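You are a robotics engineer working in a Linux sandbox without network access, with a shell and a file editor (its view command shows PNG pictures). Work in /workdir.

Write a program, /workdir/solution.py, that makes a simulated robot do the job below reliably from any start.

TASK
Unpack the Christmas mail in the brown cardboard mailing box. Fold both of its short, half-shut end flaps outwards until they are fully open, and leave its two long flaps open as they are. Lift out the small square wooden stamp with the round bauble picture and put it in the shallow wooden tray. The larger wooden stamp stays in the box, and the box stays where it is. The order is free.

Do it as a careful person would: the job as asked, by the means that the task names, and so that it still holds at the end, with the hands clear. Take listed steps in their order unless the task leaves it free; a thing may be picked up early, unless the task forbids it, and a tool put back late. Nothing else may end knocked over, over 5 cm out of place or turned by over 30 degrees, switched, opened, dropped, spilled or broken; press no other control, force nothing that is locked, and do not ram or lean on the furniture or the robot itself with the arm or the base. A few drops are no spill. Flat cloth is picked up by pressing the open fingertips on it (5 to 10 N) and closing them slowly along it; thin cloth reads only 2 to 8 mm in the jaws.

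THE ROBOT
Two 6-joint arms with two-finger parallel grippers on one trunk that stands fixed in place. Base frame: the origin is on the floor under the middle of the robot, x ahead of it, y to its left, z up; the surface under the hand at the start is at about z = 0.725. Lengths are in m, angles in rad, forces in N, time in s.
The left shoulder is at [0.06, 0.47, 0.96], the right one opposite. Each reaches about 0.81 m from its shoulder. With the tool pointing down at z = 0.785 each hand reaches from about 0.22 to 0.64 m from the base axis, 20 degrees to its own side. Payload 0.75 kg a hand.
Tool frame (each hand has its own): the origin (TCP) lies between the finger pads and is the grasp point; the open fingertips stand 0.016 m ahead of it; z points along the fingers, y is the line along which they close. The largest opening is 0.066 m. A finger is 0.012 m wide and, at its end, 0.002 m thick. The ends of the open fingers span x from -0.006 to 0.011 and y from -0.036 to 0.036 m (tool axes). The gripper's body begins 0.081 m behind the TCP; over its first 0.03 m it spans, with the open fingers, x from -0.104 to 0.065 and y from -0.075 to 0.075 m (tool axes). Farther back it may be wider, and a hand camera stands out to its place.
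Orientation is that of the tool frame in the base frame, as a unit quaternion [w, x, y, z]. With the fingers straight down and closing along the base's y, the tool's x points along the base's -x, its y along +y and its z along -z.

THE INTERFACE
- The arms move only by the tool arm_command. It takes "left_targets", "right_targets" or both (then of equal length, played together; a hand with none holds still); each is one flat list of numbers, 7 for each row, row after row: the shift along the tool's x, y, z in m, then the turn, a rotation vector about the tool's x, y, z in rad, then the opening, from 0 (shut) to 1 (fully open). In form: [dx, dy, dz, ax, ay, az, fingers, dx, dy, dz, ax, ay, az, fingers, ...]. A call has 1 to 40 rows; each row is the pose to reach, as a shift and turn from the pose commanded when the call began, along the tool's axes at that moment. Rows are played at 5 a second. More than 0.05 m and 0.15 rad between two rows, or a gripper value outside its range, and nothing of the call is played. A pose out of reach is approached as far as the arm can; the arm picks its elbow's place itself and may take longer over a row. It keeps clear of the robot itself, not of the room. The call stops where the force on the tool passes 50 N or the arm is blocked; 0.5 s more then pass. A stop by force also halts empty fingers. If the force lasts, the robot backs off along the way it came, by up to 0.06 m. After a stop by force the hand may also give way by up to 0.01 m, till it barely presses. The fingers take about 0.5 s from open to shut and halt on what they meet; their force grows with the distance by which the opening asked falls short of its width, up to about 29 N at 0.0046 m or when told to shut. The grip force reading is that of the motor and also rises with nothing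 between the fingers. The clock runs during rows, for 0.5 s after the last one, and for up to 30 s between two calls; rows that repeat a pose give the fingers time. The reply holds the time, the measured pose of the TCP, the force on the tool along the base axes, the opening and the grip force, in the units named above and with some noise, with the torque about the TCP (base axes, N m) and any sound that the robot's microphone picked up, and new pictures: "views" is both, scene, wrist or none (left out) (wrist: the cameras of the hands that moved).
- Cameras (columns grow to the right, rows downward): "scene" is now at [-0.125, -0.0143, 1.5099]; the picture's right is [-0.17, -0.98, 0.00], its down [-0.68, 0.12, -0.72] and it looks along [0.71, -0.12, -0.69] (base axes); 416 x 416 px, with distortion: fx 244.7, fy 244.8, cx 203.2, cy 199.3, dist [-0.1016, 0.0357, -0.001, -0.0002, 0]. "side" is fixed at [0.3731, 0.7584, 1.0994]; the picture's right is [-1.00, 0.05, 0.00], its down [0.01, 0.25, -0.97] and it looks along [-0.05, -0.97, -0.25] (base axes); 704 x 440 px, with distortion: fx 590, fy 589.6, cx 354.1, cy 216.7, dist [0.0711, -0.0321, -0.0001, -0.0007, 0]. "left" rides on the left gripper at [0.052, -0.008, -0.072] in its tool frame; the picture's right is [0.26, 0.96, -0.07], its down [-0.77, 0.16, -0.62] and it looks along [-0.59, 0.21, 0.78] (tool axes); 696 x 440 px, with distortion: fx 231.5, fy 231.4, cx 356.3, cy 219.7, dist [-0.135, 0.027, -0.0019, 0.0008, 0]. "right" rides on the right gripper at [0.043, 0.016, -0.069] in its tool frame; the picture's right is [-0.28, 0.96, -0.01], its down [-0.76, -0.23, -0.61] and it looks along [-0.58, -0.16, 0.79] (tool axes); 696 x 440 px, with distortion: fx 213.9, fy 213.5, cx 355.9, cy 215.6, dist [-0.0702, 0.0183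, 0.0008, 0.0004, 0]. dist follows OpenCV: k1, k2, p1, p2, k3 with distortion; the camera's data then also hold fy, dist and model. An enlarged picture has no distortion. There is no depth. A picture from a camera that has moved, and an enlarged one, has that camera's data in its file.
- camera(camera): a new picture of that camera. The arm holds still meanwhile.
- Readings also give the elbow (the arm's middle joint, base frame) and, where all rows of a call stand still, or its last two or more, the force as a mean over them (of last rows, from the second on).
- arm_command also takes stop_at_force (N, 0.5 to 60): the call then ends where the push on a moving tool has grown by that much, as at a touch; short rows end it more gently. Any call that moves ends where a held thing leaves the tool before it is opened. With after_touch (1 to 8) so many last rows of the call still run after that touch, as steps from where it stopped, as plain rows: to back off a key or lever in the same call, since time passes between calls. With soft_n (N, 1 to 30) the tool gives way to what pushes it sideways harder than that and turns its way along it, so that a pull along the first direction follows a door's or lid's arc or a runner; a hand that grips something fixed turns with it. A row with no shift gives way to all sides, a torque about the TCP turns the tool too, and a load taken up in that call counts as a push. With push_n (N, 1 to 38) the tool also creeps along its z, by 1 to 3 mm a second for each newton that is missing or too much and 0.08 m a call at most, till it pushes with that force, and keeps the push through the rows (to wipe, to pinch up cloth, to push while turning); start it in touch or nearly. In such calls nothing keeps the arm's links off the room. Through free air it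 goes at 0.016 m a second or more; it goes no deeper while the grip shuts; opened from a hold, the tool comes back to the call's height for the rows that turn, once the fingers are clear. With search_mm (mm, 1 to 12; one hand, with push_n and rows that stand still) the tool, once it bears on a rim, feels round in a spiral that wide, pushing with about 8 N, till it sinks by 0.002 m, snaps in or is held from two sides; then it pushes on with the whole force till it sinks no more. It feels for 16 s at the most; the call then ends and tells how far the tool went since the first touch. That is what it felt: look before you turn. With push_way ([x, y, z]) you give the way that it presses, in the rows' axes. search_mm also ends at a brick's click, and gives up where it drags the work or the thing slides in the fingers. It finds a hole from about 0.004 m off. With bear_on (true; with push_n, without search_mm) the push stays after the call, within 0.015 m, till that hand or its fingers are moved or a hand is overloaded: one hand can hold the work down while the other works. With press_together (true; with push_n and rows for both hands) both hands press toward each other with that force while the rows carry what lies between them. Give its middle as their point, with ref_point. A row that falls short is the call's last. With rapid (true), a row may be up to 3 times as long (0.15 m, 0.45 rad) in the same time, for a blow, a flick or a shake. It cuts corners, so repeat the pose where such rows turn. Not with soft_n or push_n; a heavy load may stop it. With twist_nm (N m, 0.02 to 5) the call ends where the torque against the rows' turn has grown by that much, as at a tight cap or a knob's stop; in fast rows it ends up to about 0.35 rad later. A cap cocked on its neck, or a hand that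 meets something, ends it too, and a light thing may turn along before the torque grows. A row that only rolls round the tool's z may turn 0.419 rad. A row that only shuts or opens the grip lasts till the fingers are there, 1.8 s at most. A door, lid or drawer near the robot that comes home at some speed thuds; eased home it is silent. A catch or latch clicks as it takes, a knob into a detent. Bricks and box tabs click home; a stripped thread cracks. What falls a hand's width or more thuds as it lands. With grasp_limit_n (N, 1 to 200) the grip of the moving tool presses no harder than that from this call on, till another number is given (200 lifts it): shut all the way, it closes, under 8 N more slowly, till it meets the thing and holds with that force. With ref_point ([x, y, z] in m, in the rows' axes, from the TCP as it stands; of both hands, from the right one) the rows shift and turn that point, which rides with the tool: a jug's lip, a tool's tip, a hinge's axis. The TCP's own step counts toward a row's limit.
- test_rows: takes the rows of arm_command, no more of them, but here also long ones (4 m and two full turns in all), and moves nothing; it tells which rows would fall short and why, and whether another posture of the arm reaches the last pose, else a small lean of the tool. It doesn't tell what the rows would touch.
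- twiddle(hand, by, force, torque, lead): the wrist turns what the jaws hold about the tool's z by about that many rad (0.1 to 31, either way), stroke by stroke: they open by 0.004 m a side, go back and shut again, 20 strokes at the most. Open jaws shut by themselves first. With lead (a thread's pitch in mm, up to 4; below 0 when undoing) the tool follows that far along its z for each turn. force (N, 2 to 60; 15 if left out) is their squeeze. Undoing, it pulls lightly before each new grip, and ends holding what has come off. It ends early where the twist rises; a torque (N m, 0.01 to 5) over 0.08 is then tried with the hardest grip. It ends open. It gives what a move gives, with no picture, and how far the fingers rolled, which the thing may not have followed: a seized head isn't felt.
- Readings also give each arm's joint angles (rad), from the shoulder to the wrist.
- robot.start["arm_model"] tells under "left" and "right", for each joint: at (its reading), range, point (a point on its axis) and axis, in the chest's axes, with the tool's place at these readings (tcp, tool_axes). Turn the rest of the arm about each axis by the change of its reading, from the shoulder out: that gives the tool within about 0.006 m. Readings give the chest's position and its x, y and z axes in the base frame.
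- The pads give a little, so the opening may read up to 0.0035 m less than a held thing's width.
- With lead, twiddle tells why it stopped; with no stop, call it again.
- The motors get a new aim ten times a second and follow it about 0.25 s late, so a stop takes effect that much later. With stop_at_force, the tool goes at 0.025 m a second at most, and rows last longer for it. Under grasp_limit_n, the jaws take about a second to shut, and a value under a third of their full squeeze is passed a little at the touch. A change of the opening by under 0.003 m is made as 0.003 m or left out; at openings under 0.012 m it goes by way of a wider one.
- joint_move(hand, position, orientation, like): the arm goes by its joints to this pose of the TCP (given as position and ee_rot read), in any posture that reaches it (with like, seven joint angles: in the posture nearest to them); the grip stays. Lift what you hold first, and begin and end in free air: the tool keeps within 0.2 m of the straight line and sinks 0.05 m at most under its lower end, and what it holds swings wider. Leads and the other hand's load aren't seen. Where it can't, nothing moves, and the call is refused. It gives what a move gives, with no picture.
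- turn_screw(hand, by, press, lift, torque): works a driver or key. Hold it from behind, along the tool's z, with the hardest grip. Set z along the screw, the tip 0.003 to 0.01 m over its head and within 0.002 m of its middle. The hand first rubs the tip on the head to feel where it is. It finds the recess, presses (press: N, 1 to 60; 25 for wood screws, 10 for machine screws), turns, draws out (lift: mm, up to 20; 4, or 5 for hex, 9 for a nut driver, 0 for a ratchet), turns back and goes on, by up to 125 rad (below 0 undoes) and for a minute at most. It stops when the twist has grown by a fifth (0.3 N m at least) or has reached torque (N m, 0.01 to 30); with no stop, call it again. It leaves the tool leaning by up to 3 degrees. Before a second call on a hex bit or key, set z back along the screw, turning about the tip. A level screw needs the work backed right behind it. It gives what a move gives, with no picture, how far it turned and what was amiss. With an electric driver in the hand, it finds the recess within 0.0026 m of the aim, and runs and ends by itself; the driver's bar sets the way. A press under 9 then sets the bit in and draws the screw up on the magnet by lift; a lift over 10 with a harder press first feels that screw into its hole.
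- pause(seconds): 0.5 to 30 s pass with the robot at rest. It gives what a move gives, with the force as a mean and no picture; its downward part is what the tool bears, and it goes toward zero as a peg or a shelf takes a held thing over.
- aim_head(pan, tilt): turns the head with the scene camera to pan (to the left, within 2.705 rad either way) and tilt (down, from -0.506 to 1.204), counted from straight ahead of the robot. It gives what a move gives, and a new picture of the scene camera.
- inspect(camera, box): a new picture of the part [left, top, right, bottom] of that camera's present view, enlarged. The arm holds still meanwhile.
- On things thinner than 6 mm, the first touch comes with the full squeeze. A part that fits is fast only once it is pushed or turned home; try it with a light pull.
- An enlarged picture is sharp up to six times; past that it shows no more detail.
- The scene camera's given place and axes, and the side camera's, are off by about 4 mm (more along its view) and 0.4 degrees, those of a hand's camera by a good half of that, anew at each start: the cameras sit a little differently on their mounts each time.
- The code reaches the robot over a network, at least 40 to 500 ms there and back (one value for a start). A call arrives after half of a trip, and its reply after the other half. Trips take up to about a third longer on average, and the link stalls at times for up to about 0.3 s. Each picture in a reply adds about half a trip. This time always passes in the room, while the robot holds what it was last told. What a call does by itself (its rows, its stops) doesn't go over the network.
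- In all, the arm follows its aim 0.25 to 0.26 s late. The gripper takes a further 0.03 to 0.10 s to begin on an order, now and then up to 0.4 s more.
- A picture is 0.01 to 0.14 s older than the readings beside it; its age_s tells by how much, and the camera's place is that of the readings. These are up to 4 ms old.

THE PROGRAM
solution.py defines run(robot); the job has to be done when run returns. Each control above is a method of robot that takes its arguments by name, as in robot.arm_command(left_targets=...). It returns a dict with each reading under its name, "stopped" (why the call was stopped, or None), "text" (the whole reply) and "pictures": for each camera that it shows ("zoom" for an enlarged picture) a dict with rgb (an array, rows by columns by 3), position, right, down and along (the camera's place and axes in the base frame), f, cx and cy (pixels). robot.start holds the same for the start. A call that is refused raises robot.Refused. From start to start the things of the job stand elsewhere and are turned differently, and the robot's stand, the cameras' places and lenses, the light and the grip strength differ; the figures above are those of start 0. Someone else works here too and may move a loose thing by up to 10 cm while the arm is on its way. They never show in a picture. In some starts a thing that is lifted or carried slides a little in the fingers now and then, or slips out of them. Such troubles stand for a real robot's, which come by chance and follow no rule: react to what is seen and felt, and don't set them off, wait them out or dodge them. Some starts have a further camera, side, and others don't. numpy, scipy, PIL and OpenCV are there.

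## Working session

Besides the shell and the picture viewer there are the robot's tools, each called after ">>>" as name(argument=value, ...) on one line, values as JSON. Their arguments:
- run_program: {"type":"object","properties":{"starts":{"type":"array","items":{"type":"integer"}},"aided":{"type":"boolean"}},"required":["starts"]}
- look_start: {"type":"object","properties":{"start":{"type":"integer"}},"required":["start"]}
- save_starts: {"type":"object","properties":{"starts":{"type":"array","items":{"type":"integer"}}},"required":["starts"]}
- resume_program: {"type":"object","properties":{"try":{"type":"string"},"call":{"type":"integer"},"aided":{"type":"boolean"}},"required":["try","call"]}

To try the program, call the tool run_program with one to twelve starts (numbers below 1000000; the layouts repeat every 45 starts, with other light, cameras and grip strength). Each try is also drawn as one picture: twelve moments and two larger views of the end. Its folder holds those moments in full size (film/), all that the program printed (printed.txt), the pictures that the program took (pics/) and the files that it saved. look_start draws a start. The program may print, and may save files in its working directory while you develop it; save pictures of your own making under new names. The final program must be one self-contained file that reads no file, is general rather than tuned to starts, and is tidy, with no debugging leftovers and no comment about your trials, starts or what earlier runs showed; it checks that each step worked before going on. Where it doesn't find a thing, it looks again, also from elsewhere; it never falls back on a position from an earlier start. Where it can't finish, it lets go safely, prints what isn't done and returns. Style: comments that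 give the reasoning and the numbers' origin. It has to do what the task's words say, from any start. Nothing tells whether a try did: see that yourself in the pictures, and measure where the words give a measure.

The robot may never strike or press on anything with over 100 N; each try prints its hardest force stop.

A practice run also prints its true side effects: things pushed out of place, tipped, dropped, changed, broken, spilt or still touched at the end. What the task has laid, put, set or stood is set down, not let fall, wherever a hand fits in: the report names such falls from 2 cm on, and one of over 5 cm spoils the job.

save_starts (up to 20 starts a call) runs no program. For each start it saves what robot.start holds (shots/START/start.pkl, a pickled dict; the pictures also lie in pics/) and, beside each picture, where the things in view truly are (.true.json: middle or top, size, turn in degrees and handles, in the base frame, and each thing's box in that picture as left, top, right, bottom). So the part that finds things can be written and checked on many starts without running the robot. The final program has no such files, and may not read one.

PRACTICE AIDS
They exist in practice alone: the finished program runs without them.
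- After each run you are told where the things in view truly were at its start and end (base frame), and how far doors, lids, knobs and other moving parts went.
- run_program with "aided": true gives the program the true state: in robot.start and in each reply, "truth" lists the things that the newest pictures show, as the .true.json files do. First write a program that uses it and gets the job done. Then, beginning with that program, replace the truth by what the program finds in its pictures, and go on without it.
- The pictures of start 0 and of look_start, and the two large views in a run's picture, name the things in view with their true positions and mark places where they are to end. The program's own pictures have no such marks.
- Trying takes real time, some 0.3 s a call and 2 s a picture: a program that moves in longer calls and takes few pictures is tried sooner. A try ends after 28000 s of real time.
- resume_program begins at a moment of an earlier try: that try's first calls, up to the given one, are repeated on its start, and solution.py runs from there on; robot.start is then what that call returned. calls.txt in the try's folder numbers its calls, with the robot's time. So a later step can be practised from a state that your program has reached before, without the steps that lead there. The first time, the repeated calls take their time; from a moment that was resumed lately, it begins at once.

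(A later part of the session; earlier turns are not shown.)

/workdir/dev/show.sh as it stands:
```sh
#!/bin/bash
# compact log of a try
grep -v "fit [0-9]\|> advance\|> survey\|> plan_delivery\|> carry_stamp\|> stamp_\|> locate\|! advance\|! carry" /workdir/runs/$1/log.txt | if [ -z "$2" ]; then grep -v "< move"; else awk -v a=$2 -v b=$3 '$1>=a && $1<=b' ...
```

```bash
cd /workdir/dev && cat p3_plan.py
```

```text
# ---------------------------------------------------------------------------------------------
# Planning: of many ways to hold the hand, the plainest that is in reach and touches nothing else
# ---------------------------------------------------------------------------------------------

HAND = hand_points(OPENING)
BODY = HAND[HAND[:, 2] < -0.05]  # behind the fingers, which alone may come close to the table
PLATFORM = block([0, 0, 0.42], [0.36, 1.4, 0.84])  # the robot's own stand, as its head sees it
LEAST_ROOM, AMPLE_ROOM = 0.004, 0.02  # the hand's place is known to about 4 mm
STRAY = 0.012  # in the middle of a long way, the soft arm leaves its line by up to this much
FLAP_AIM = 121 * DEG  # a little farther out than the open long flaps
FLAP_GAP = CARD + 0.002  # the card is never squeezed, and can slide where the hand errs
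FLAP_LAG = 7 * DEG  # behind the fingers: that play and the pads' give, over the 25 mm they cover
HOVER = 0.035  # this far above its grasp, the fingertips clear the stamp by 2 cm
GRIP_DEPTH = 0.016  # of the fingertips under the stamp's top: two thirds of its thickness


@dataclass
class Hold:
    """How a hand lies on the stamp. All but yaw and lean are there only for reach or room."""
    yaw: float  # of the two sides that it takes
    lean: float  # about the line of closing, so the pads still lie flat
    shift: float = 0.0  # along those sides
    tilt: float = 0.0  # toward one finger
    skew: float = 0.0  # turned against the stamp, which the closing fingers then bring in line
    depth: float = GRIP_DEPTH
    roll: float = 0.0  # by which the lean is to change before the stamp is set down

    def pose(self, place):
        level = turn(Z * (self.yaw + self.skew))
        R = level @ turn(X * self.tilt) @ turn(-Y * self.lean) @ DOWN
        return place + level[:, 0] * self.shift - Z * self.depth - R[:, 2] * TIP, R

    @property
    def cost(self):
        """In metres of room: a half turn is worth 6 mm, as are 23 degrees of lean or 9 of tilt."""
        return np.abs([self.yaw, self.lean + self.roll / 2, self.shift, self.tilt, self.skew,
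                       self.depth - GRIP_DEPTH]) @ [0.002, 0.015, 0.6, 0.04, 0.03, 1]


@dataclass
class Plan:
    arm: Arm
    way_in: list  # poses from above the box down to where the work begins
    work: list
    way_out: list
    score: float  # the room round the hand, less a cost for awkwardness
    hold: Hold = None
    stamp: Stamp = None  # as it lies where it is taken or set down
    closed: range = range(0)  # the poses of work at which the fingers are closed round a flap


def both_ways(*steps):
    return np.unique([*steps, *-np.array(steps)])


def best_plan(options, make):
    """Options are (cost in metres of room, arguments for make). None if none of them works."""
    best = None
    for cost, *arguments in sorted(options, key=lambda option: option[0]):
        if best and best.score >= AMPLE_ROOM - cost:
            break
        plan = make(*arguments)
        if plan and (not best or plan.score - cost > best.score):
            best = replace(plan, score=plan.score - cost)
    return best


class Planner:
    def __init__(self, box, tray):
        self.box, self.tray = box, tray
        self.safe_z = box.top + 0.06  # for the TCP: fingers and a stamp hang 3 cm lower
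        self.blocks = self.obstacles()

    def obstacles(self, without=None):
        return np.array([*self.box.blocks(without), *self.tray.blocks(), PLATFORM])

    def way_up(self, arm, pose, z=None):
        """Straight up, with a pose every 4 cm, since the hand may have to lean as it rises."""
        p, R = pose
        rise = max((z or self.safe_z) - p[2], HOVER)
        rises = np.linspace(rise, HOVER, max(round(rise / 0.04), 1))[::-1]
        return [arm.leaned(p + Z * rise, R) for rise in rises]

    def way_with(self, stamp, arm, goal, low):
        """From the grasp to just above the goal. Over known ground it is no higher than need be,
        since a stamp that slips from a small height neither tumbles nor rolls off the table."""
        p, R = arm.pose
        points = np.vstack([HAND, (corners(stamp.body())[0] - p) @ R])
        lowest = max(p[2], goal[0][2]) + Stamp.thick + AMPLE_ROOM if low else self.safe_z
        for z in [*np.arange(lowest, self.safe_z, 0.01), self.safe_z]:
            up, down = self.way_up(arm, (p, R), z), self.way_up(arm, goal, z)[::-1]
            across = [arm.offset.true(*arm.forward(q)) for q in arm.trace(up[-1], down[:1], 0.01)]
            rooms = [self.room(arm, [pose], self.blocks, points) for pose in across]
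            if all(rooms > LEAST_ROOM + STRAY * np.sin(np.linspace(0, np.pi, len(rooms)))):
                break
        return up + down

    def plan(self, arm, work, blocks, **details):
        if any(arm.spare_reach(pose) < SPARE_REACH for pose in work):
            return None
        if any(p[2] + np.min(BODY @ R[2]) < self.box.z + 2 * LEAST_ROOM for p, R in work):
            return None
        room = self.room(arm, work, blocks)
        if room < LEAST_ROOM:
            return None
        way_in, way_out = self.way_up(arm, work[0])[::-1], self.way_up(arm, work[-1])
        if any(arm.spare_reach(pose) < SPARE_REACH for pose in way_in + way_out):
            return None
        room = min(room, self.room(arm, way_in + way_out * (len(work) > 1), blocks))
        return Plan(arm, way_in, work, way_out, room, **details) if room >= LEAST_ROOM else None

    @staticmethod
    def room(arm, poses, blocks, points=HAND):
        room = AMPLE_ROOM
        for p, R in poses:
            wrist = (p - arm.hand * R[:, 2])[None]  # a ball of 5 cm radius holds wrist and forearm
            room = min(room, distances(p + points @ R.T, blocks).min(),
                       distances(wrist, blocks)[0] - 0.05)
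            if room < LEAST_ROOM:
                break
        return room

    def flap(self, arms, name):
        """One open finger lifts a low flap's edge till the hand has room to lie along the flap.
        The fingers then close round it and turn it about its hinge, as far as this arm reaches.

        A mere push would not do, since a stiff fold may hold better than the box's footing.
        """
        box, out, now = self.box, Box.OUTWARD[name], getattr(self.box, name)
        hinge, length, _ = box.flap(name)
        blocks = self.obstacles(name)

        def along(angle):
            return Z * np.sin(angle) - out * np.cos(angle)

        def make(arm, slope, lifted, turned, lean, shift):
            def pose_at(tip, angle, gap):
                R = box.axes @ turn(X * out[1] * (np.pi / 2 - angle)) @ turn(-Y * lean) @ DOWN
                inner_finger = R @ [0.002, -out[1] * gap / 2, TIP]
                return box.place + box.axes @ (hinge + tip + X * shift) - inner_finger, R

            # The tip passes the edge at 18 mm and then reaches 18 mm under it, some four times
            # what the hand's place is off. To turn the flap, the fingers cover half of it.
            tips = [length * along(now) - 0.018 * (out + Z)]
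            if lifted > now + 5 * DEG:
                tips += [length * along(angle) - 0.018 * along(max(angle, slope))
                         for angle in np.linspace(now, lifted, 3)]
            work = [pose_at(tip, slope, OPENING) for tip in tips]
            if slope >= lifted:
                count = 2 + int((turned - slope) / (20 * DEG))  # chords within 1 mm of the arc
                for angle in np.linspace(slope, turned + FLAP_LAG, count):
                    tip = length * (0.75 * along(angle - FLAP_LAG) - 0.25 * along(angle))
                    work.append(pose_at(tip, angle, 0))
                work.append(pose_at(tip + 0.015 * along(angle), angle, 0))  # draws off along it
            return self.plan(arm, work, blocks, closed=range(len(tips), len(work) - 1))

        # An arm that can't reach steeply enough to close can still lift, with flatter fingers.
        # Past 60 degrees that is mostly a sideways push, and so the last resort.
        stages = [(cost, slope * DEG, lifted * DEG, lifted * DEG) for slope in (40, 25, 10)
                  for lifted, cost in ((50, 0.076), (60, 0.068), (70, 0.1), (80, 0.13))]
        # Fingers that are steeper than the flap raise it as they close; past 20 degrees they
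        # begin to shove the box. What one arm leaves short, the other takes over.
        for lead, short in itertools.product(np.arange(10, 51, 5) * DEG,
                                             np.array([0, 25, 35, 45, 55, 65]) * DEG):
            slope = np.clip(now + lead, 50 * DEG, FLAP_AIM + FLAP_LAG - short)
            cost = 0.01 * (slope - now) + 0.3 * max(slope - now - 20 * DEG, 0) ** 2
            cost += 0.01 * (short > 0) + 0.035 * short
            stages.append((cost, slope, 50 * DEG, FLAP_AIM - short))
        leans, shifts = np.arange(0, 41, 8) * DEG, np.arange(-2, 3) * 0.012
        choices = itertools.product(arms, set(stages), leans, shifts)
        return best_plan([(cost + 0.015 * lean + 0.15 * abs(shift), arm, *angles, lean, shift)
                          for arm, (cost, *angles), lean, shift in choices
                          if angles[-1] >= min(now + 15 * DEG, FLAP_AIM)], make)

    def best_hold(self, arm, stamp, holds):
        def make(hold):
            return self.plan(arm, [hold.pose(stamp.place)], self.blocks, hold=hold, stamp=stamp)

        return best_plan([(hold.cost, hold) for hold in holds], make)

    def grasp(self, arm, stamp, cramped=False):
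        """A grasp by two opposite sides; in a cramped place, more awkward ones are tried too."""
        choices = [stamp.yaws, both_ways(0, 4, 8, 12, 20, 28, 36, 44) * DEG]
        if cramped:
            # A skewed stamp must still pass between fingers 16 mm wide, with 3 mm to each side.
            skews = [skew for skew in both_ways(0, 12, 22) * DEG
                     if (stamp.side + 0.016 * abs(np.sin(skew))) / np.cos(skew) < OPENING - 0.006]
            choices += [both_ways(0, 0.006, 0.012), both_ways(0, 7, 14) * DEG, skews,
                        (GRIP_DEPTH, 0.011)]
        else:
            choices += [both_ways(0, 0.006), both_ways(0, 6) * DEG]
        return self.best_hold(arm, stamp, itertools.starmap(Hold, itertools.product(*choices)))

    def grasp_to_roll(self, arm, stamp):
        """Taken with the hand leaning some 45 degrees, and set down with it leaning as far the
        other way, the stamp rolls over by a quarter: the face that was toward the hand comes up."""
        choices = itertools.product(stamp.yaws, both_ways(38, 42, 46) * DEG)
        holds = [Hold(yaw, lean, depth=0.014, roll=-np.sign(lean) * 84 * DEG)
                 for yaw, lean in choices
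                 if stamp.lies == RUBBER_UP or lean * np.cos(yaw - stamp.yaw) < 0]
        return self.best_hold(arm, stamp, holds)

    def put_down(self, grasp, spots, takers=()):
        """Where to set the stamp, of spots (cost, point). One of the takers must be able to go on
        with it from there."""
        hold, stamp = grasp.hold, grasp.stamp
        p, R = replace(hold, yaw=0, tilt=0, skew=0).pose(Z * stamp.size / 2)  # from its middle
        yaw = hold.yaw + np.pi * (hold.roll < 0) if hold.roll else stamp.yaw

        def make(spot, by, slant):
            change = turn(Z * (hold.yaw + by)) @ turn(-Y * (hold.roll + slant))
            half = Z * (np.abs(change[2]) @ stamp.size / 2)
            there = Stamp(*spot + 2 * half, yaw + by, stamp.side, stamp.lies - bool(hold.roll))
            pose = spot + half + change @ p, change @ R
            plan = self.plan(grasp.arm, [pose], self.blocks, stamp=there)
            if not plan or not takers:
                return plan
            take = self.grasp if there.lies == FACE_UP else self.grasp_to_roll
            onward = best_plan([(0, arm, there) for arm in takers], take)
            # The taker looks before it goes down; this hand can't, so its room counts threefold.
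            return onward and replace(plan, score=min(AMPLE_ROOM, onward.score + 0.005)
                                      - 3 * (AMPLE_ROOM - plan.score))

        # In a tight place it may land on an edge: at 12 degrees its middle then sinks by 5 mm.
        choices = itertools.product(spots, np.arange(-180, 180, 30) * DEG, both_ways(0, 12) * DEG)
        return best_plan([(cost + 0.001 * abs(by) + 0.04 * abs(slant), spot, by, slant)
                          for (cost, spot), by, slant in choices], make)
```

```bash
cd /workdir/dev && cat p2_arm.py; ./show.sh 029_start317 | head -80
```

```text
# ---------------------------------------------------------------------------------------------
# The arms
# ---------------------------------------------------------------------------------------------

SPARE_REACH = 0.01  # kept for the corrections that a last look brings


class Arm:
    """A pose is (position, axes). It is a true one, as the head sees it, unless called read."""

    # Friction holds a joint till its aim is this far ahead, and the shoulder also sags. Both
    # are measured by moving to and fro; at the fingers the shoulder's part comes to 2 cm.
    PLAY = np.array([0.002, 0.017, 0.0045, 0.002, 0.0015, 0.002])
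    SAG = np.array([0, 0.018, 0, 0, 0, 0])

    def __init__(self, robot, side):
        self.robot, self.side = robot, side
        model = robot.start["arm_model"][side]
        chain = np.array([*np.array(model["point"])[[1, 3, 5]], model["tcp"]])
        self.shoulder = chain[0] + robot.start["chest position"]
        self.upper, self.fore, self.hand = np.linalg.norm(np.diff(chain, axis=0), axis=1)
        self.wrist_range = np.array(model["range"])[4:, 1]
        self.play, self.lead = self.PLAY.copy(), self.SAG.copy()
        self.offset, self.gap = Offset(), OPENING
        self.white = white_of(robot.start["pictures"][side]["rgb"])
        self.note(robot.start)
        self.first_views = [View(robot.start["pictures"][side], self.white, self.read, Offset())]
        self.mount = np.zeros(3)

    def note(self, reply):
        w, *xyz = reply[self.side + "_ee_rot"]
        axes = Rotation.from_quat([*xyz, w]).as_matrix()
        self.read = np.array(reply[self.side + "_position"]), axes
        self.width, self.push_up = reply[self.side + "_grip_width"], reply[self.side + "_force"][2]

    @property
    def pose(self):
        return self.offset.true(*self.read)

    def joints(self, p, R):
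        """Swing, shoulder, elbow and three wrist angles for a read pose, with the elbow up."""
        wrist = p - self.hand * R[:, 2] - self.shoulder
        far, a, b = np.linalg.norm(wrist), self.upper, self.fore
        elbow = np.arccos(np.clip((far ** 2 - a ** 2 - b ** 2) / (2 * a * b), -1, 1))
        shoulder = np.arccos(wrist[2] / far) - np.arctan2(b * np.sin(elbow), a + b * np.cos(elbow))
        swing = np.arctan2(wrist[1], wrist[0])
        W = (turn(Z * swing) @ turn(Y * (shoulder + elbow))).T @ R
        return np.array([swing, shoulder, elbow, np.arctan2(W[1, 2], W[0, 2]),
                         np.arccos(np.clip(W[2, 2], -1, 1)), np.arctan2(W[2, 1], -W[2, 0])])

    def forward(self, q):
        upper = turn(Z * q[0]) @ turn(Y * q[1])
        fore = upper @ turn(Y * q[2])
        R = fore @ turn(Z * q[3]) @ turn(Y * q[4]) @ turn(Z * q[5])
        return self.shoulder + (self.upper * upper + self.fore * fore + self.hand * R)[:, 2], R

    def spare_reach(self, pose):
        """In metres, below 0 if out of reach; 0.1 rad to a stop of the wrist counts as 5 mm."""
        p, R = self.offset.read(*pose)
        far = np.linalg.norm(p - self.hand * R[:, 2] - self.shoulder)
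        spare = self.upper + self.fore - 0.01 - far  # it stops 1 cm short of a straight arm
        if spare < 0:
            return spare
        wrist = self.joints(p, R)[3:]
        bend = wrist[1] - 0.1  # a straight wrist would spin round
        return min(spare, 0.05 * min(bend, *(self.wrist_range - 0.02 - np.abs(wrist))))

    def leaned(self, p, R, spare=SPARE_REACH, most=60, pivot=0.0):
        """The pose, leaned toward the shoulder as far as the reach demands. It keeps its height,
        and leans about a point that lies pivot metres under the TCP."""
        axis = unit(np.cross(p - self.shoulder, Z))
        poses = ((p + pivot * np.tan(lean) * np.cross(axis, Z), turn(axis * lean) @ R)
                 for lean in np.arange(0, most + 1, 2) * DEG)
        return next((pose for pose in poses if self.spare_reach(pose) > spare), (p, R))

    def trace(self, start, poses, step):
        """Joint angles along straight lines. The hand turns as even joint moves would turn it,
        so it never takes the way through the wrist's stop."""
        p, R = self.offset.read(*start)
        path = [self.joints(p, R)]
        for pose in poses:
            pose = self.leaned(*pose, spare=0, most=6)  # the offset may be newer than the plan
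            if self.spare_reach(pose) < 0:
                raise Trouble(f"a pose is out of the {self.side} arm's reach")
            goal, R = self.offset.read(*pose)
            q, change = path[-1], self.joints(goal, R) - path[-1]
            axes = [self.forward(q + share * change)[1] for share in np.linspace(0, 1, 9)]
            turning = 8 * max(np.linalg.norm(turn_of(a.T @ b)) for a, b in zip(axes, axes[1:]))
            # A radian counts as 27 cm, which keeps the longest rows under the limit of 0.15 rad.
            way = max(np.linalg.norm(goal - p), 0.27 * max(turning, *np.abs(change)))
            count = int(way / step) + 1
            # The soft joints overshoot a sudden stop, so each line eases in and out.
            speeds = np.convolve(np.ones(count), np.ones(3 if count < 4 else 6))
            for share in np.cumsum(speeds) / speeds.sum():
                _, R = self.forward(q + share * change)
                path.append(self.joints(p + share * (goal - p), R))
            p = goal
        return path

    def send(self, rows):
        reply = self.robot.arm_command(**{self.side + "_targets": np.ravel(rows).tolist()})
        self.note(reply)
        if reply["stopped"]:
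            self.lead = self.SAG.copy()  # a stop brings the aim back to where the arm is
            kind = Slip if "left the tool" in reply["stopped"] else Trouble
            raise kind(f"the {self.side} arm {reply['stopped']}")

    def move(self, *poses, step=0.035):
        """Where a joint turns back, its play is taken up first, in rows of its own."""
        path = self.trace(self.pose, poses, step)
        aims = [path[0] + self.lead]
        for q, ahead in zip(path, path[1:]):
            # The factor takes up all play within 2 mm of way, and little of it for mere noise.
            lead = np.clip(self.lead + 12 * (ahead - q), -self.play, self.play)
            if np.abs(lead - self.lead).sum() > 0.008:
                aims += [q + (self.lead + lead) / 2, q + lead]
            aims.append(ahead + lead)
            self.lead = lead
        aims = [self.forward(aim - self.SAG) for aim in aims + aims[-1:]]  # one more to settle
        for first in range(0, len(aims) - 1, 40):
            origin, axes = aims[first]
            self.send([[*(p - origin) @ axes, *turn_of(axes.T @ R), self.gap / OPENING]
                       for p, R in aims[first + 1:first + 41]])

    def settle(self, pose, within=0.002):
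        """Go to a pose in free air and correct what is left, learning the shoulder's play."""
        for _ in range(4):
            before, way = self.lead[1], np.linalg.norm(self.pose[0] - pose[0])
            self.move(pose)
            short = (self.joints(*self.offset.read(*pose)) - self.joints(*self.read))[1]
            if way < 0.12:  # on longer ways the sag changes too
                turned = (self.lead[1] - before) / (2 * self.play[1])
                self.play[1] = play = np.clip(self.play[1] + 0.3 * turned * short, 0.01, 0.028)
                self.lead[1] = np.clip(self.lead[1] + 0.3 * abs(turned) * short, -play, play)
            if np.linalg.norm(self.pose[0] - pose[0]) < within:
                break

    def touch_down(self):
        """Lower the hand till what it holds stands. Stretched out, the arm is soft and then
        stays behind its aim; folded, it is stiff and the force rises. So both are added up."""
        R, behind, short = self.pose[1], np.zeros(6), 0.0
        friction = np.clip(self.push_up, 3, 10)  # what the joints alone show on the way down
        for _ in range(8):
            aim = self.pose[0] - 0.008 * Z, R
            self.move(aim, step=0.004)
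            behind += self.joints(*self.offset.read(*aim)) - self.joints(*self.read)
            short += self.pose[0][2] - aim[0][2]
            if 1000 * short + self.push_up - friction > 13:  # free air gives up to 9 mm and 2 N
                self.lead = self.lead + behind
                self.move(self.pose)  # takes the push off, so the hand won't drop as it opens
                return
        raise Trouble(f"the {self.side} hand found nothing to set the stamp on")

    @property
    def holds(self):
        return self.gap == 0 and self.width > 0.01

    def grip(self, *gaps):
        """Go through these openings, and wait at the last: the fingers may begin 0.5 s late."""
        gaps = np.minimum(gaps + 3 * gaps[-1:], OPENING)
        self.gap = gaps[-1]
        self.send([[0, 0, 0, 0, 0, 0, gap / OPENING] for gap in gaps])

    def release(self):
        if self.gap < OPENING:
            self.grip(OPENING)

    def view(self):
        self.note(self.robot.pause(seconds=0.5))
        picture = self.robot.camera(camera=self.side)["pictures"][self.side]
        view = View(picture, self.white, self.read, self.offset)
        if len(self.first_views) < 4:  # enough for something bright to pass behind each finger
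            self.first_views.append(view)
            self.mount = mount_error(self.first_views)
        view.eye += self.read[1] @ self.mount
        return view
 2 > search_table . 0.000
 6 < confirm True 0.87 0.91 box(0.451 0.159 0.736 y0.0 0.317 0.119 0.065 L30 R32 F115 B100)tray(0.368 -0.218 y-3.9 0.275 0.198 0.024) TRUE [30.0, 30.0] [0.457, 0.158, 0.752] -90.0 3s
 6 < search_table True 7s
 6 > measure_height .
 15 < measure_height box(0.459 0.161 0.725 y0.0 0.322 0.121 0.065 L30 R32 F116 B101)off(6 3 4|1.0 -1.3 3.2) TRUE [0.457, 0.158, 0.752] [0.719, 0.785] [0.324, 0.123, 0.066] [-90.0, 0] 35s
 15 > open_flap . left
 15 < flap plan(left 0.0165 [0.461 0.271 0.829] z[-0. 0.643 -0.766] ) 0s
 16 > check_unmoved . box(0.459 0.161 0.725 y0.0 0.322 0.121 0.065 L30 R32 F116 B101)
 17 UNMOVED Box 0.93 347
 19 < look off(9 1 4|1.2 -2.8 2.2) 3s
 27 < grip left width 0.0043 at [0.464 0.289 0.818] 3s
 32 < grip left width 0.0659 at [0.462 0.343 0.824] 1s
 37 < confirm True 0.93 0.90 box(0.459 0.161 0.725 y0.0 0.322 0.121 0.065 L122 R32 F116 B101)tray(0.375 -0.222 y-3.8 0.279 0.201 0.024) TRUE [120.4, 30.0] [0.457, 0.158, 0.752] -90.0 2s
 37 > open_flap . right
 37 < flap plan(left -0.0249 [0.471 0.049 0.831] z[ 0.139 -0.612 -0.779] ) 0s
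 38 > check_unmoved . box(0.459 0.161 0.725 y0.0 0.322 0.121 0.065 L122 R32 F116 B101)
 39 UNMOVED Box 0.92 321
 41 < look off(3 2 1|1.3 1.4 2.2) 3s
 50 < grip left width 0.0043 at [0.473 0.033 0.817] 3s
 53 < grip left width 0.0655 at [0.471 0.01 0.83 ] 1s
 58 < confirm True 0.92 0.91 box(0.459 0.161 0.725 y-0.1 0.322 0.121 0.065 L121 R79 F116 B101)tray(0.375 -0.222 y-3.8 0.279 0.201 0.024) TRUE [120.4, 76.6] [0.456, 0.158, 0.752] -90.0 3s
 58 > open_flap . right
 58 < flap plan(right 0.0144 [ 0.459 -0.005 0.832] z[ 0.139 0.16 -0.977] ) 0s
 58 > calibrate . right
 64 < calibrate off(6 1 7|0.6 2.3 -0.9) 15s
 65 > check_unmoved . box(0.459 0.161 0.725 y-0.1 0.322 0.121 0.065 L121 R79 F116 B101)
 66 UNMOVED Box 0.91 348
 68 < look off(8 -1 6|0.7 3.4 -0.9) 2s
 75 < grip right width 0.0047 at [ 0.46 -0.001 0.83 ] 3s
 78 < grip right width 0.0659 at [ 0.46 -0.019 0.826] 1s
 83 < confirm True 0.90 0.87 box(0.461 0.163 0.725 y0.3 0.322 0.121 0.065 L122 R117 F116 B101)tray(0.375 -0.222 y-3.8 0.277 0.201 0.024) TRUE [120.4, 117.7] [0.458, 0.16, 0.752] -90.0 3s
 90 < stamp_in_box Stamp(0.461 0.163 0.771 y0.2 s0.0416) 9s
 90 < locate_stamp Stamp(0.461 0.163 0.771 y0.2 s0.0416) TRUE [0.458, 0.16, 0.756] [0.745, 0.767] [0.042, 0.042, 0.022] [-90.0, 0] 9s
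 90 < plan_delivery plan(left 0.0130 [ 0.303 -0.013 0.748] z[ 0.035 0.061 -0.998] ) 5s
 90 > pick . plan(left 0.0189 [0.462 0.164 0.771] z[-0.07 -0. -0.998] [ 0.003 -0.07 0. 0. 0. 0.016 0. ])
 91 > check_unmoved . box(0.461 0.163 0.725 y0.3 0.322 0.121 0.065 L122 R117 F116 B101)
 92 UNMOVED Box 0.90 327
 94 < look off(5 3 3|1.2 -1.2 2.8) 3s
 97 < sight_stamp Stamp(0.462 0.164 0.770 y0.4 s0.0415) TRUE [0.458, 0.16, 0.756] [0.745, 0.767] [0.042, 0.042, 0.022] [-90.0, 0] 0s
100 < grip left width 0.0406 at [0.463 0.164 0.771] 2s
100 > deliver . plan(left 0.0130 [ 0.303 -0.013 0.748] z[ 0.035 0.061 -0.998] )
100 < way_with . top 0.158 above table, safe 0.182 1s
100 > bare_between . [0.464 0.164 0.771] [ 0.303 -0.013 0.748]
100 < bare_between True 0s
100 < way_with . top 0.159 above table, safe 0.182 0s
101 SOUND ['heard: thud']
101 DROP 37 [0.321 0.005 0.883]
102 < grip left width 0.0000 at [0.32 0.005 0.882] 1s
102 ! move Slip('practice drop')
102 ! deliver Slip('practice drop')
104 < grip left width 0.0659 at [0.32 0.003 0.919] 1s
107 < confirm True 0.91 0.82 box(0.462 0.164 0.725 y0.7 0.322 0.121 0.065 L122 R117 F116 B101)tray(0.375 -0.222 y-3.8 0.277 0.201 0.024) TRUE [120.4, 117.7] [0.459, 0.16, 0.752] -89.0 4s
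117 < stamp_on_edge Edge(0.367 -0.060 0.767 y138.0 s0.0416) 8s
117 < locate_stamp Edge(0.367 -0.060 0.767 y138.0 s0.0416) TRUE [0.364, -0.063, 0.74] [0.719, 0.761] [0.042, 0.042, 0.022] [47.0, 90] 16s
117 < plan_delivery plan(right 0.0003 [ 0.295 -0.014 0.763] z[-0.215 0.66 -0.719] ) 2s
117 > pick . plan(right -0.0193 [ 0.38 -0.07 0.762] z[-0.567 0.409 -0.715] [ 2.409 0.768 -0.006 0.105 0. 0.016 0. ])
118 > check_unmoved . box(0.462 0.164 0.725 y0.7 0.322 0.121 0.065 L122 R117 F116 B101)
119 UNMOVED Box 0.90 317
121 < look off(9 3 12|2.6 2.8 -0.7) 5s
124 < sight_stamp Edge(0.366 -0.058 0.763 y137.7 s0.0416) TRUE [0.364, -0.063, 0.74] [0.719, 0.761] [0.042, 0.042, 0.022] [47.0, 90] 0s
127 < grip right width 0.0000 at [ 0.382 -0.065 0.767] 2s
128 < grip right width 0.0659 at [ 0.382 -0.068 0.76 ] 1s
128 ! pick Trouble("the fingers did not close on the stamp's sides")
132 < confirm True 0.90 0.86 box(0.462 0.164 0.725 y0.7 0.322 0.121 0.065 L122 R117 F116 B101)tray(0.375 -0.206 y-6.7 0.277 0.201 0.024) TRUE [120.4, 117.7] [0.459, 0.16, 0.752] -89.0 3s
142 < stamp_on_edge Edge(0.350 -0.033 0.767 y184.8 s0.0416) 16s
142 < locate_stamp Edge(0.350 -0.033 0.767 y184.8 s0.0416) TRUE [0.347, -0.038, 0.74] [0.719, 0.761] [0.042, 0.042, 0.022] [95.0, 90] 24s
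142 < plan_delivery plan(right 0.0121 [0.318 0.058 0.767] z[ 0. 0. -1.] ) 0s
142 > pick . plan(right 0.0009 [ 0.35 -0.032 0.767] z[ 0.009 -0.104 -0.995] [ 0.084 0. 0. -0.105 0. 0.016 0. ])
143 > check_unmoved . box(0.462 0.164 0.725 y0.7 0.322 0.121 0.065 L122 R117 F116 B101)
144 UNMOVED Box 0.88 267
146 < look off(4 -0 6|0.4 1.8 -0.9) 3s
149 < sight_stamp Edge(0.350 -0.034 0.763 y185.4 s0.0416) TRUE [0.347, -0.038, 0.74] [0.719, 0.761] [0.042, 0.042, 0.022] [95.0, 90] 0s
152 < grip right width 0.0406 at [ 0.35 -0.033 0.762] 2s
152 > deliver . plan(right 0.0121 [0.318 0.058 0.767] z[ 0. 0. -1.] )
152 > bare_between . [ 0.351 -0.032 0.762] [0.318 0.058 0.767]
152 < bare_between True 0s
152 < way_with [[[ 0.351 -0.032 0.82 ] .] [[0.318 0.058 0.82 ] .]] top 0.095 above table, safe 0.182 0s
154 > touch_down right
159 < touch_down [0.32 0.062 0.759] 8s
160 < grip right width 0.0566 at [0.32 0.062 0.759] 1s
```

```bash
cd /workdir/dev && cat x_drop.py; echo; ./show.sh 029_start310 | head -70; echo ------; ./show.sh 029_start313 | head -60
```

```text
# practice only: open the fingers in the middle of the carry out of the box, to try the recovery
_deliver=Job.deliver; _send=Arm.send; _drops=[2]; _armed=[None]; _rng=np.random.default_rng()
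def _deliver2(self,plan,check=True):
    arm=plan.arm
    if _drops[0] and check and self.box.covers(arm.pose[0]):
        way=self.planner.way_with(self.stamp,arm,plan.work[0],True); n=len(arm.trace(arm.pose,way,.035))
        _drops[0]-=1; _armed[0]=int(_rng.uniform(.5,.9)*(n+6))
    return _deliver(self,plan,check)
def _send2(self,rows):
    k=_armed[0]
    if k is None: return _send(self,rows)
    if k>=len(rows): _armed[0]-=len(rows); return _send(self,rows)
    _armed[0]=None; rows=np.array(rows[:k+3]); rows[k:,6]=(self.width+.004)/OPENING
    with contextlib.suppress(Slip): _send(self,rows)
    _say('DROP',k,self.pose[0]); self.grip(0)
    if self.holds: self.grip(OPENING)
    raise Slip('practice drop')
Job.deliver=_deliver2; Arm.send=_send2

 2 > search_table . 0.000
 6 < confirm True 0.94 0.81 box(0.452 0.131 0.783 y-8.3 0.285 0.108 0.067 L31 R33 F115 B100)tray(0.318 -0.150 y78.8 0.272 0.167 0.025) TRUE [30.0, 30.0] [0.509, 0.141, 0.753] -98.0 4s
 6 < search_table True 7s
 6 > measure_height .
 15 < measure_height box(0.502 0.142 0.721 y-8.2 0.308 0.117 0.075 L31 R33 F117 B99)off(-7 3 6|-1.1 1.4 3.3) TRUE [0.509, 0.141, 0.753] [0.716, 0.79] [0.309, 0.117, 0.075] [-98.0, 0] 35s
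 15 > open_flap . left
 15 < flap plan(left 0.0167 [0.519 0.246 0.835] z[ 0.092 0.636 -0.766] ) 0s
 16 > check_unmoved . box(0.502 0.142 0.721 y-8.2 0.308 0.117 0.075 L31 R33 F117 B99)
 17 UNMOVED Box 0.93 314
 19 < look off(-8 5 2|-1.7 -0.4 3.4) 3s
 28 < grip left width 0.0044 at [0.521 0.263 0.822] 3s
 33 < grip left width 0.0660 at [0.527 0.313 0.828] 2s
 38 < confirm True 0.95 0.79 box(0.504 0.137 0.721 y-9.0 0.308 0.117 0.075 L120 R32 F117 B99)tray(0.357 -0.163 y78.8 0.295 0.181 0.027) TRUE [118.3, 29.7] [0.511, 0.136, 0.753] -99.0 3s
 38 > open_flap . right
 38 < flap plan(left -0.0374 [0.475 0.031 0.834] z[ 0.054 -0.55 -0.833] ) 2s
 39 > check_unmoved . box(0.504 0.137 0.721 y-9.0 0.308 0.117 0.075 L120 R32 F117 B99)
 40 UNMOVED Box 0.95 285
 42 < look off(-2 7 8|-2.5 3.5 3.1) 2s
 51 < grip left width 0.0054 at [0.472 0.016 0.827] 3s
 53 < grip left width 0.0658 at [0.471 0.004 0.829] 1s
 58 < confirm True 0.94 0.79 box(0.504 0.141 0.721 y-9.0 0.308 0.117 0.075 L120 R73 F117 B99)tray(0.357 -0.163 y78.8 0.295 0.181 0.027) TRUE [118.3, 70.3] [0.511, 0.139, 0.753] -99.0 2s
 58 > open_flap . right
 58 < flap plan(right 0.0095 [ 0.468 -0.01 0.836] z[ 0.159 0.115 -0.981] ) 0s
 58 > calibrate . right
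 64 < calibrate off(-7 9 5|0.5 -2.9 0.0) 16s
 65 > check_unmoved . box(0.504 0.141 0.721 y-9.0 0.308 0.117 0.075 L120 R73 F117 B99)
 66 UNMOVED Box 0.92 310
 68 < look off(-8 9 6|-0.1 -3.0 -0.1) 3s
 73 < grip right width 0.0051 at [ 0.467 -0.007 0.833] 5s
 76 < grip right width 0.0660 at [ 0.466 -0.031 0.83 ] 1s
 81 < confirm True 0.94 0.76 box(0.504 0.146 0.721 y-8.9 0.308 0.117 0.075 L120 R131 F117 B99)tray(0.356 -0.165 y78.5 0.295 0.186 0.026) TRUE [118.5, 131.1] [0.511, 0.145, 0.753] -99.0 3s
 88 < stamp_in_box Stamp(0.504 0.142 0.766 y350.2 s0.0459) 9s
 88 < locate_stamp Stamp(0.504 0.142 0.766 y350.2 s0.0459) TRUE [0.511, 0.141, 0.751] [0.741, 0.762] [0.046, 0.046, 0.021] [-100.0, 0] 9s
 88 < plan_delivery plan(left 0.0172 [0.317 0.015 0.744] z[ 0.045 0.054 -0.998] ) 1s
 88 > pick . plan(left 0.0156 [0.505 0.142 0.766] z[-0.069 0.012 -0.998] [-0.171 -0.07 0. 0. 0. 0.016 0. ])
 89 > check_unmoved . box(0.504 0.146 0.721 y-8.9 0.308 0.117 0.075 L120 R131 F117 B99)
 90 UNMOVED Box 0.93 300
 92 < look off(-6 3 5|-1.2 1.5 3.4) 3s
 95 < sight_stamp Stamp(0.504 0.141 0.765 y349.5 s0.0458) TRUE [0.511, 0.141, 0.751] [0.741, 0.762] [0.046, 0.046, 0.021] [-100.0, 0] 0s
 98 < grip left width 0.0445 at [0.507 0.141 0.768] 2s
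 98 > deliver . plan(left 0.0172 [0.317 0.015 0.744] z[ 0.045 0.054 -0.998] )
 98 < way_with . top 0.170 above table, safe 0.190 0s
 98 > bare_between . [0.505 0.14 0.768] [0.317 0.015 0.744]
 98 < bare_between True 0s
 98 < way_with . top 0.170 above table, safe 0.190 0s
 99 DROP 31 [0.336 0.027 0.89 ]
100 < grip left width 0.0000 at [0.335 0.028 0.89 ] 1s
100 ! move Slip('practice drop')
100 ! deliver Slip('practice drop')
102 < grip left width 0.0655 at [0.336 0.025 0.947] 1s
105 < confirm True 0.94 0.78 box(0.504 0.146 0.721 y-8.9 0.308 0.117 0.075 L120 R131 F117 B99)tray(0.356 -0.165 y78.7 0.295 0.186 0.026) TRUE [118.5, 131.1] [0.511, 0.145, 0.753] -99.0 2s
115 < stamp_on_edge Edge(0.373 0.076 0.767 y266.6 s0.0455) 6s
115 < locate_stamp Edge(0.373 0.076 0.767 y266.6 s0.0455) TRUE [0.38, 0.075, 0.738] [0.716, 0.761] [0.046, 0.046, 0.021] [175.0, 90] 11s
115 < plan_delivery plan(left 0.0123 [0.305 0.039 0.762] z[-0.042 -0.693 -0.719] ) 0s
115 > pick . plan(left -0.0373 [0.363 0.097 0.762] z[ 0.386 -0.603 -0.698] [ 1.511 -0.768 0.012 -0.244 0.384 0.016 0. ])
116 > check_unmoved . box(0.504 0.146 0.721 y-8.9 0.308 0.117 0.075 L120 R131 F117 B99)
117 UNMOVED Box 0.93 225
119 < look off(-0 4 6|-2.4 2.7 3.5) 3s
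122 < sight_stamp Edge(0.372 0.071 0.766 y264.7 s0.0456) TRUE [0.38, 0.075, 0.738] [0.716, 0.761] [0.046, 0.046, 0.021] [175.0, 90] 0s
125 < grip left width 0.0000 at [0.363 0.092 0.762] 1s
126 < grip left width 0.0655 at [0.364 0.092 0.762] 1s
126 ! pick Trouble("the fingers did not close on the stamp's sides")
130 < confirm True 0.93 0.77 box(0.504 0.146 0.721 y-8.9 0.308 0.117 0.075 L120 R131 F117 B99)tray(0.356 -0.165 y78.7 0.295 0.186 0.026) TRUE [118.5, 131.1] [0.511, 0.145, 0.753] -99.0 2s
140 < stamp_on_edge Edge(0.389 0.056 0.767 y256.2 s0.0455) 8s
140 < locate_stamp Edge(0.389 0.056 0.767 y256.2 s0.0455) TRUE [0.397, 0.056, 0.738] [0.716, 0.761] [0.046, 0.046, 0.021] [162.0, 90] 13s
142 < confirm True 0.93 0.77 box(0.504 0.146 0.721 y-8.9 0.308 0.117 0.075 L120 R131 F117 B99)tray(0.356 -0.165 y78.7 0.295 0.186 0.026) TRUE [118.5, 131.1] [0.511, 0.145, 0.753] -99.0 8s
152 < stamp_on_edge Edge(0.388 0.052 0.767 y66.2 s0.0455) 6s
152 < locate_stamp Edge(0.388 0.052 0.767 y66.2 s0.0455) TRUE [0.397, 0.056, 0.738] [0.716, 0.761] [0.046, 0.046, 0.021] [162.0, 90] 12s
154 < confirm True 0.93 0.77 box(0.504 0.146 0.721 y-8.9 0.308 0.117 0.075 L120 R131 F117 B99)tray(0.356 -0.165 y78.7 0.295 0.186 0.026) TRUE [118.5, 131.1] [0.511, 0.145, 0.753] -99.0 8s
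164 < stamp_on_edge Edge(0.389 0.056 0.767 y256.3 s0.0455) 7s
------
 2 > search_table . 0.000
 6 < confirm True 0.90 0.93 box(0.442 0.131 0.751 y-3.3 0.266 0.100 0.062 L31 R33 F115 B100)tray(0.453 -0.167 y13.4 0.248 0.177 0.021) TRUE [30.0, 30.0] [0.487, 0.142, 0.726] -93.0 3s
 6 < search_table True 5s
 6 > measure_height .
 15 < measure_height box(0.485 0.141 0.696 y-3.3 0.285 0.108 0.066 L31 R33 F116 B99)off(-0 -7 -1|0.3 -3.0 -4.5) TRUE [0.487, 0.142, 0.726] [0.692, 0.76] [0.288, 0.109, 0.068] [-93.0, 0] 35s
 15 > open_flap . left
 15 < flap plan(left 0.0153 [0.493 0.238 0.799] z[ 0.037 0.634 -0.772] ) 0s
 16 > check_unmoved . box(0.485 0.141 0.696 y-3.3 0.285 0.108 0.066 L31 R33 F116 B99)
 17 UNMOVED Box 0.91 316
 19 < look off(-3 -8 1|0.2 -1.5 -5.8) 3s
 28 < grip left width 0.0047 at [0.493 0.253 0.787] 3s
 33 < grip left width 0.0660 at [0.495 0.302 0.789] 1s
 38 < confirm True 0.93 0.92 box(0.485 0.140 0.696 y-3.2 0.285 0.108 0.066 L137 R33 F116 B99)tray(0.497 -0.180 y13.4 0.266 0.190 0.022) TRUE [134.9, 29.8] [0.486, 0.142, 0.726] -93.0 2s
 38 > open_flap . right
 38 < flap plan(left -0.0271 [0.482 0.041 0.8 ] z[-0.034 -0.603 -0.797] ) 1s
 39 > check_unmoved . box(0.485 0.140 0.696 y-3.2 0.285 0.108 0.066 L137 R33 F116 B99)
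 40 UNMOVED Box 0.91 299
 42 < look off(-4 -5 -3|1.3 -4.6 -3.4) 3s
 51 < grip left width 0.0043 at [0.48 0.026 0.79 ] 2s
 53 < grip left width 0.0660 at [0.483 0.016 0.795] 2s
 58 < confirm True 0.88 0.91 box(0.485 0.140 0.696 y-3.2 0.285 0.108 0.066 L137 R70 F116 B99)tray(0.497 -0.180 y13.4 0.266 0.190 0.022) TRUE [135.0, 67.3] [0.487, 0.142, 0.726] -93.0 2s
 58 > open_flap . right
 58 < flap plan(right 0.0077 [0.453 0.001 0.799] z[ 0.144 0.084 -0.986] ) 0s
 58 > calibrate . right
 64 < calibrate off(-3 5 0|1.6 -1.3 -0.0) 15s
 65 > check_unmoved . box(0.485 0.140 0.696 y-3.2 0.285 0.108 0.066 L137 R70 F116 B99)
 66 UNMOVED Box 0.87 318
 68 < look off(-4 5 1|1.3 -1.3 0.1) 3s
 73 < grip right width 0.0047 at [0.453 0.002 0.797] 3s
 76 < grip right width 0.0657 at [ 0.453 -0.02 0.793] 2s
 81 < confirm True 0.88 0.92 box(0.487 0.140 0.696 y-2.5 0.285 0.108 0.066 L138 R119 F116 B99)tray(0.496 -0.180 y13.3 0.266 0.190 0.023) TRUE [135.1, 120.4] [0.489, 0.142, 0.726] -92.0 2s
 88 < stamp_in_box Stamp(0.487 0.140 0.739 y357.5 s0.0439) 9s
 88 < locate_stamp Stamp(0.487 0.140 0.739 y357.5 s0.0439) TRUE [0.489, 0.142, 0.727] [0.716, 0.737] [0.044, 0.044, 0.021] [-92.0, 0] 9s
 88 < plan_delivery plan(left 0.0178 [0.331 0. 0.719] z[ 0.075 0.117 -0.99 ] ) 0s
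 88 > pick . plan(left 0.0178 [0.489 0.14 0.739] z[-0.139 0.006 -0.99 ] [-0.044 -0.14 0. 0. 0. 0.016 0. ])
 89 > check_unmoved . box(0.487 0.140 0.696 y-2.5 0.285 0.108 0.066 L138 R119 F116 B99)
 90 UNMOVED Box 0.87 299
 92 < look off(-0 -5 -3|-0.2 -2.4 -4.2) 3s
 95 < sight_stamp Stamp(0.488 0.141 0.738 y-1.7 s0.0436) TRUE [0.489, 0.142, 0.727] [0.716, 0.737] [0.044, 0.044, 0.021] [-92.0, 0] 0s
 98 < grip left width 0.0434 at [0.489 0.142 0.736] 2s
 98 > deliver . plan(left 0.0178 [0.331 0. 0.719] z[ 0.075 0.117 -0.99 ] )
 98 < way_with . top 0.154 above table, safe 0.177 1s
 98 > bare_between . [0.489 0.141 0.739] [0.331 0. 0.719]
 98 < bare_between True 0s
 98 < way_with . top 0.156 above table, safe 0.177 1s
 99 DROP 29 [0.392 0.053 0.849]
100 < grip left width 0.0000 at [0.392 0.054 0.849] 1s
100 ! move Slip('practice drop')
100 ! deliver Slip('practice drop')
102 < grip left width 0.0657 at [0.393 0.051 0.906] 1s
105 < confirm True 0.80 0.93 box(0.487 0.140 0.696 y-2.5 0.285 0.108 0.066 L138 R120 F116 B99)tray(0.496 -0.180 y13.3 0.266 0.190 0.023) TRUE [135.1, 120.4] [0.489, 0.142, 0.726] -92.0 2s
121 < stamp_in_box Stamp(0.464 0.067 0.718 y299.2 s0.0443) 10s
121 < locate_stamp Stamp(0.464 0.067 0.718 y299.2 s0.0443) TRUE [0.465, 0.068, 0.706] [0.695, 0.716] [0.044, 0.044, 0.021] [-150.0, 0] 21s
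124 < confirm True 0.81 0.92 box(0.487 0.140 0.696 y-2.5 0.285 0.108 0.066 L138 R120 F116 B99)tray(0.496 -0.180 y13.3 0.266 0.190 0.023) TRUE [135.1, 120.4] [0.489, 0.142, 0.726] -92.0 3s
131 < stamp_in_box Stamp(0.464 0.067 0.718 y299.2 s0.0442) 9s
131 < locate_stamp Stamp(0.464 0.067 0.718 y299.2 s0.0442) TRUE [0.465, 0.068, 0.706] [0.695, 0.716] [0.044, 0.044, 0.021] [-150.0, 0] 9s
134 < confirm True 0.80 0.93 box(0.487 0.140 0.696 y-2.5 0.285 0.108 0.066 L138 R120 F116 B99)tray(0.496 -0.180 y13.3 0.266 0.190 0.023) TRUE [135.1, 120.4] [0.489, 0.142, 0.726] -92.0 3s
141 < stamp_in_box Stamp(0.464 0.067 0.718 y299.2 s0.0442) 10s
141 < locate_stamp Stamp(0.464 0.067 0.718 y299.2 s0.0442) TRUE [0.465, 0.068, 0.706] [0.695, 0.716] [0.044, 0.044, 0.021] [-150.0, 0] 10s
144 < confirm True 0.80 0.93 box(0.487 0.140 0.696 y-2.5 0.285 0.108 0.066 L138 R120 F116 B99)tray(0.496 -0.180 y13.3 0.266 0.190 0.023) TRUE [135.1, 120.4] [0.489, 0.142, 0.726] -92.0 3s
```

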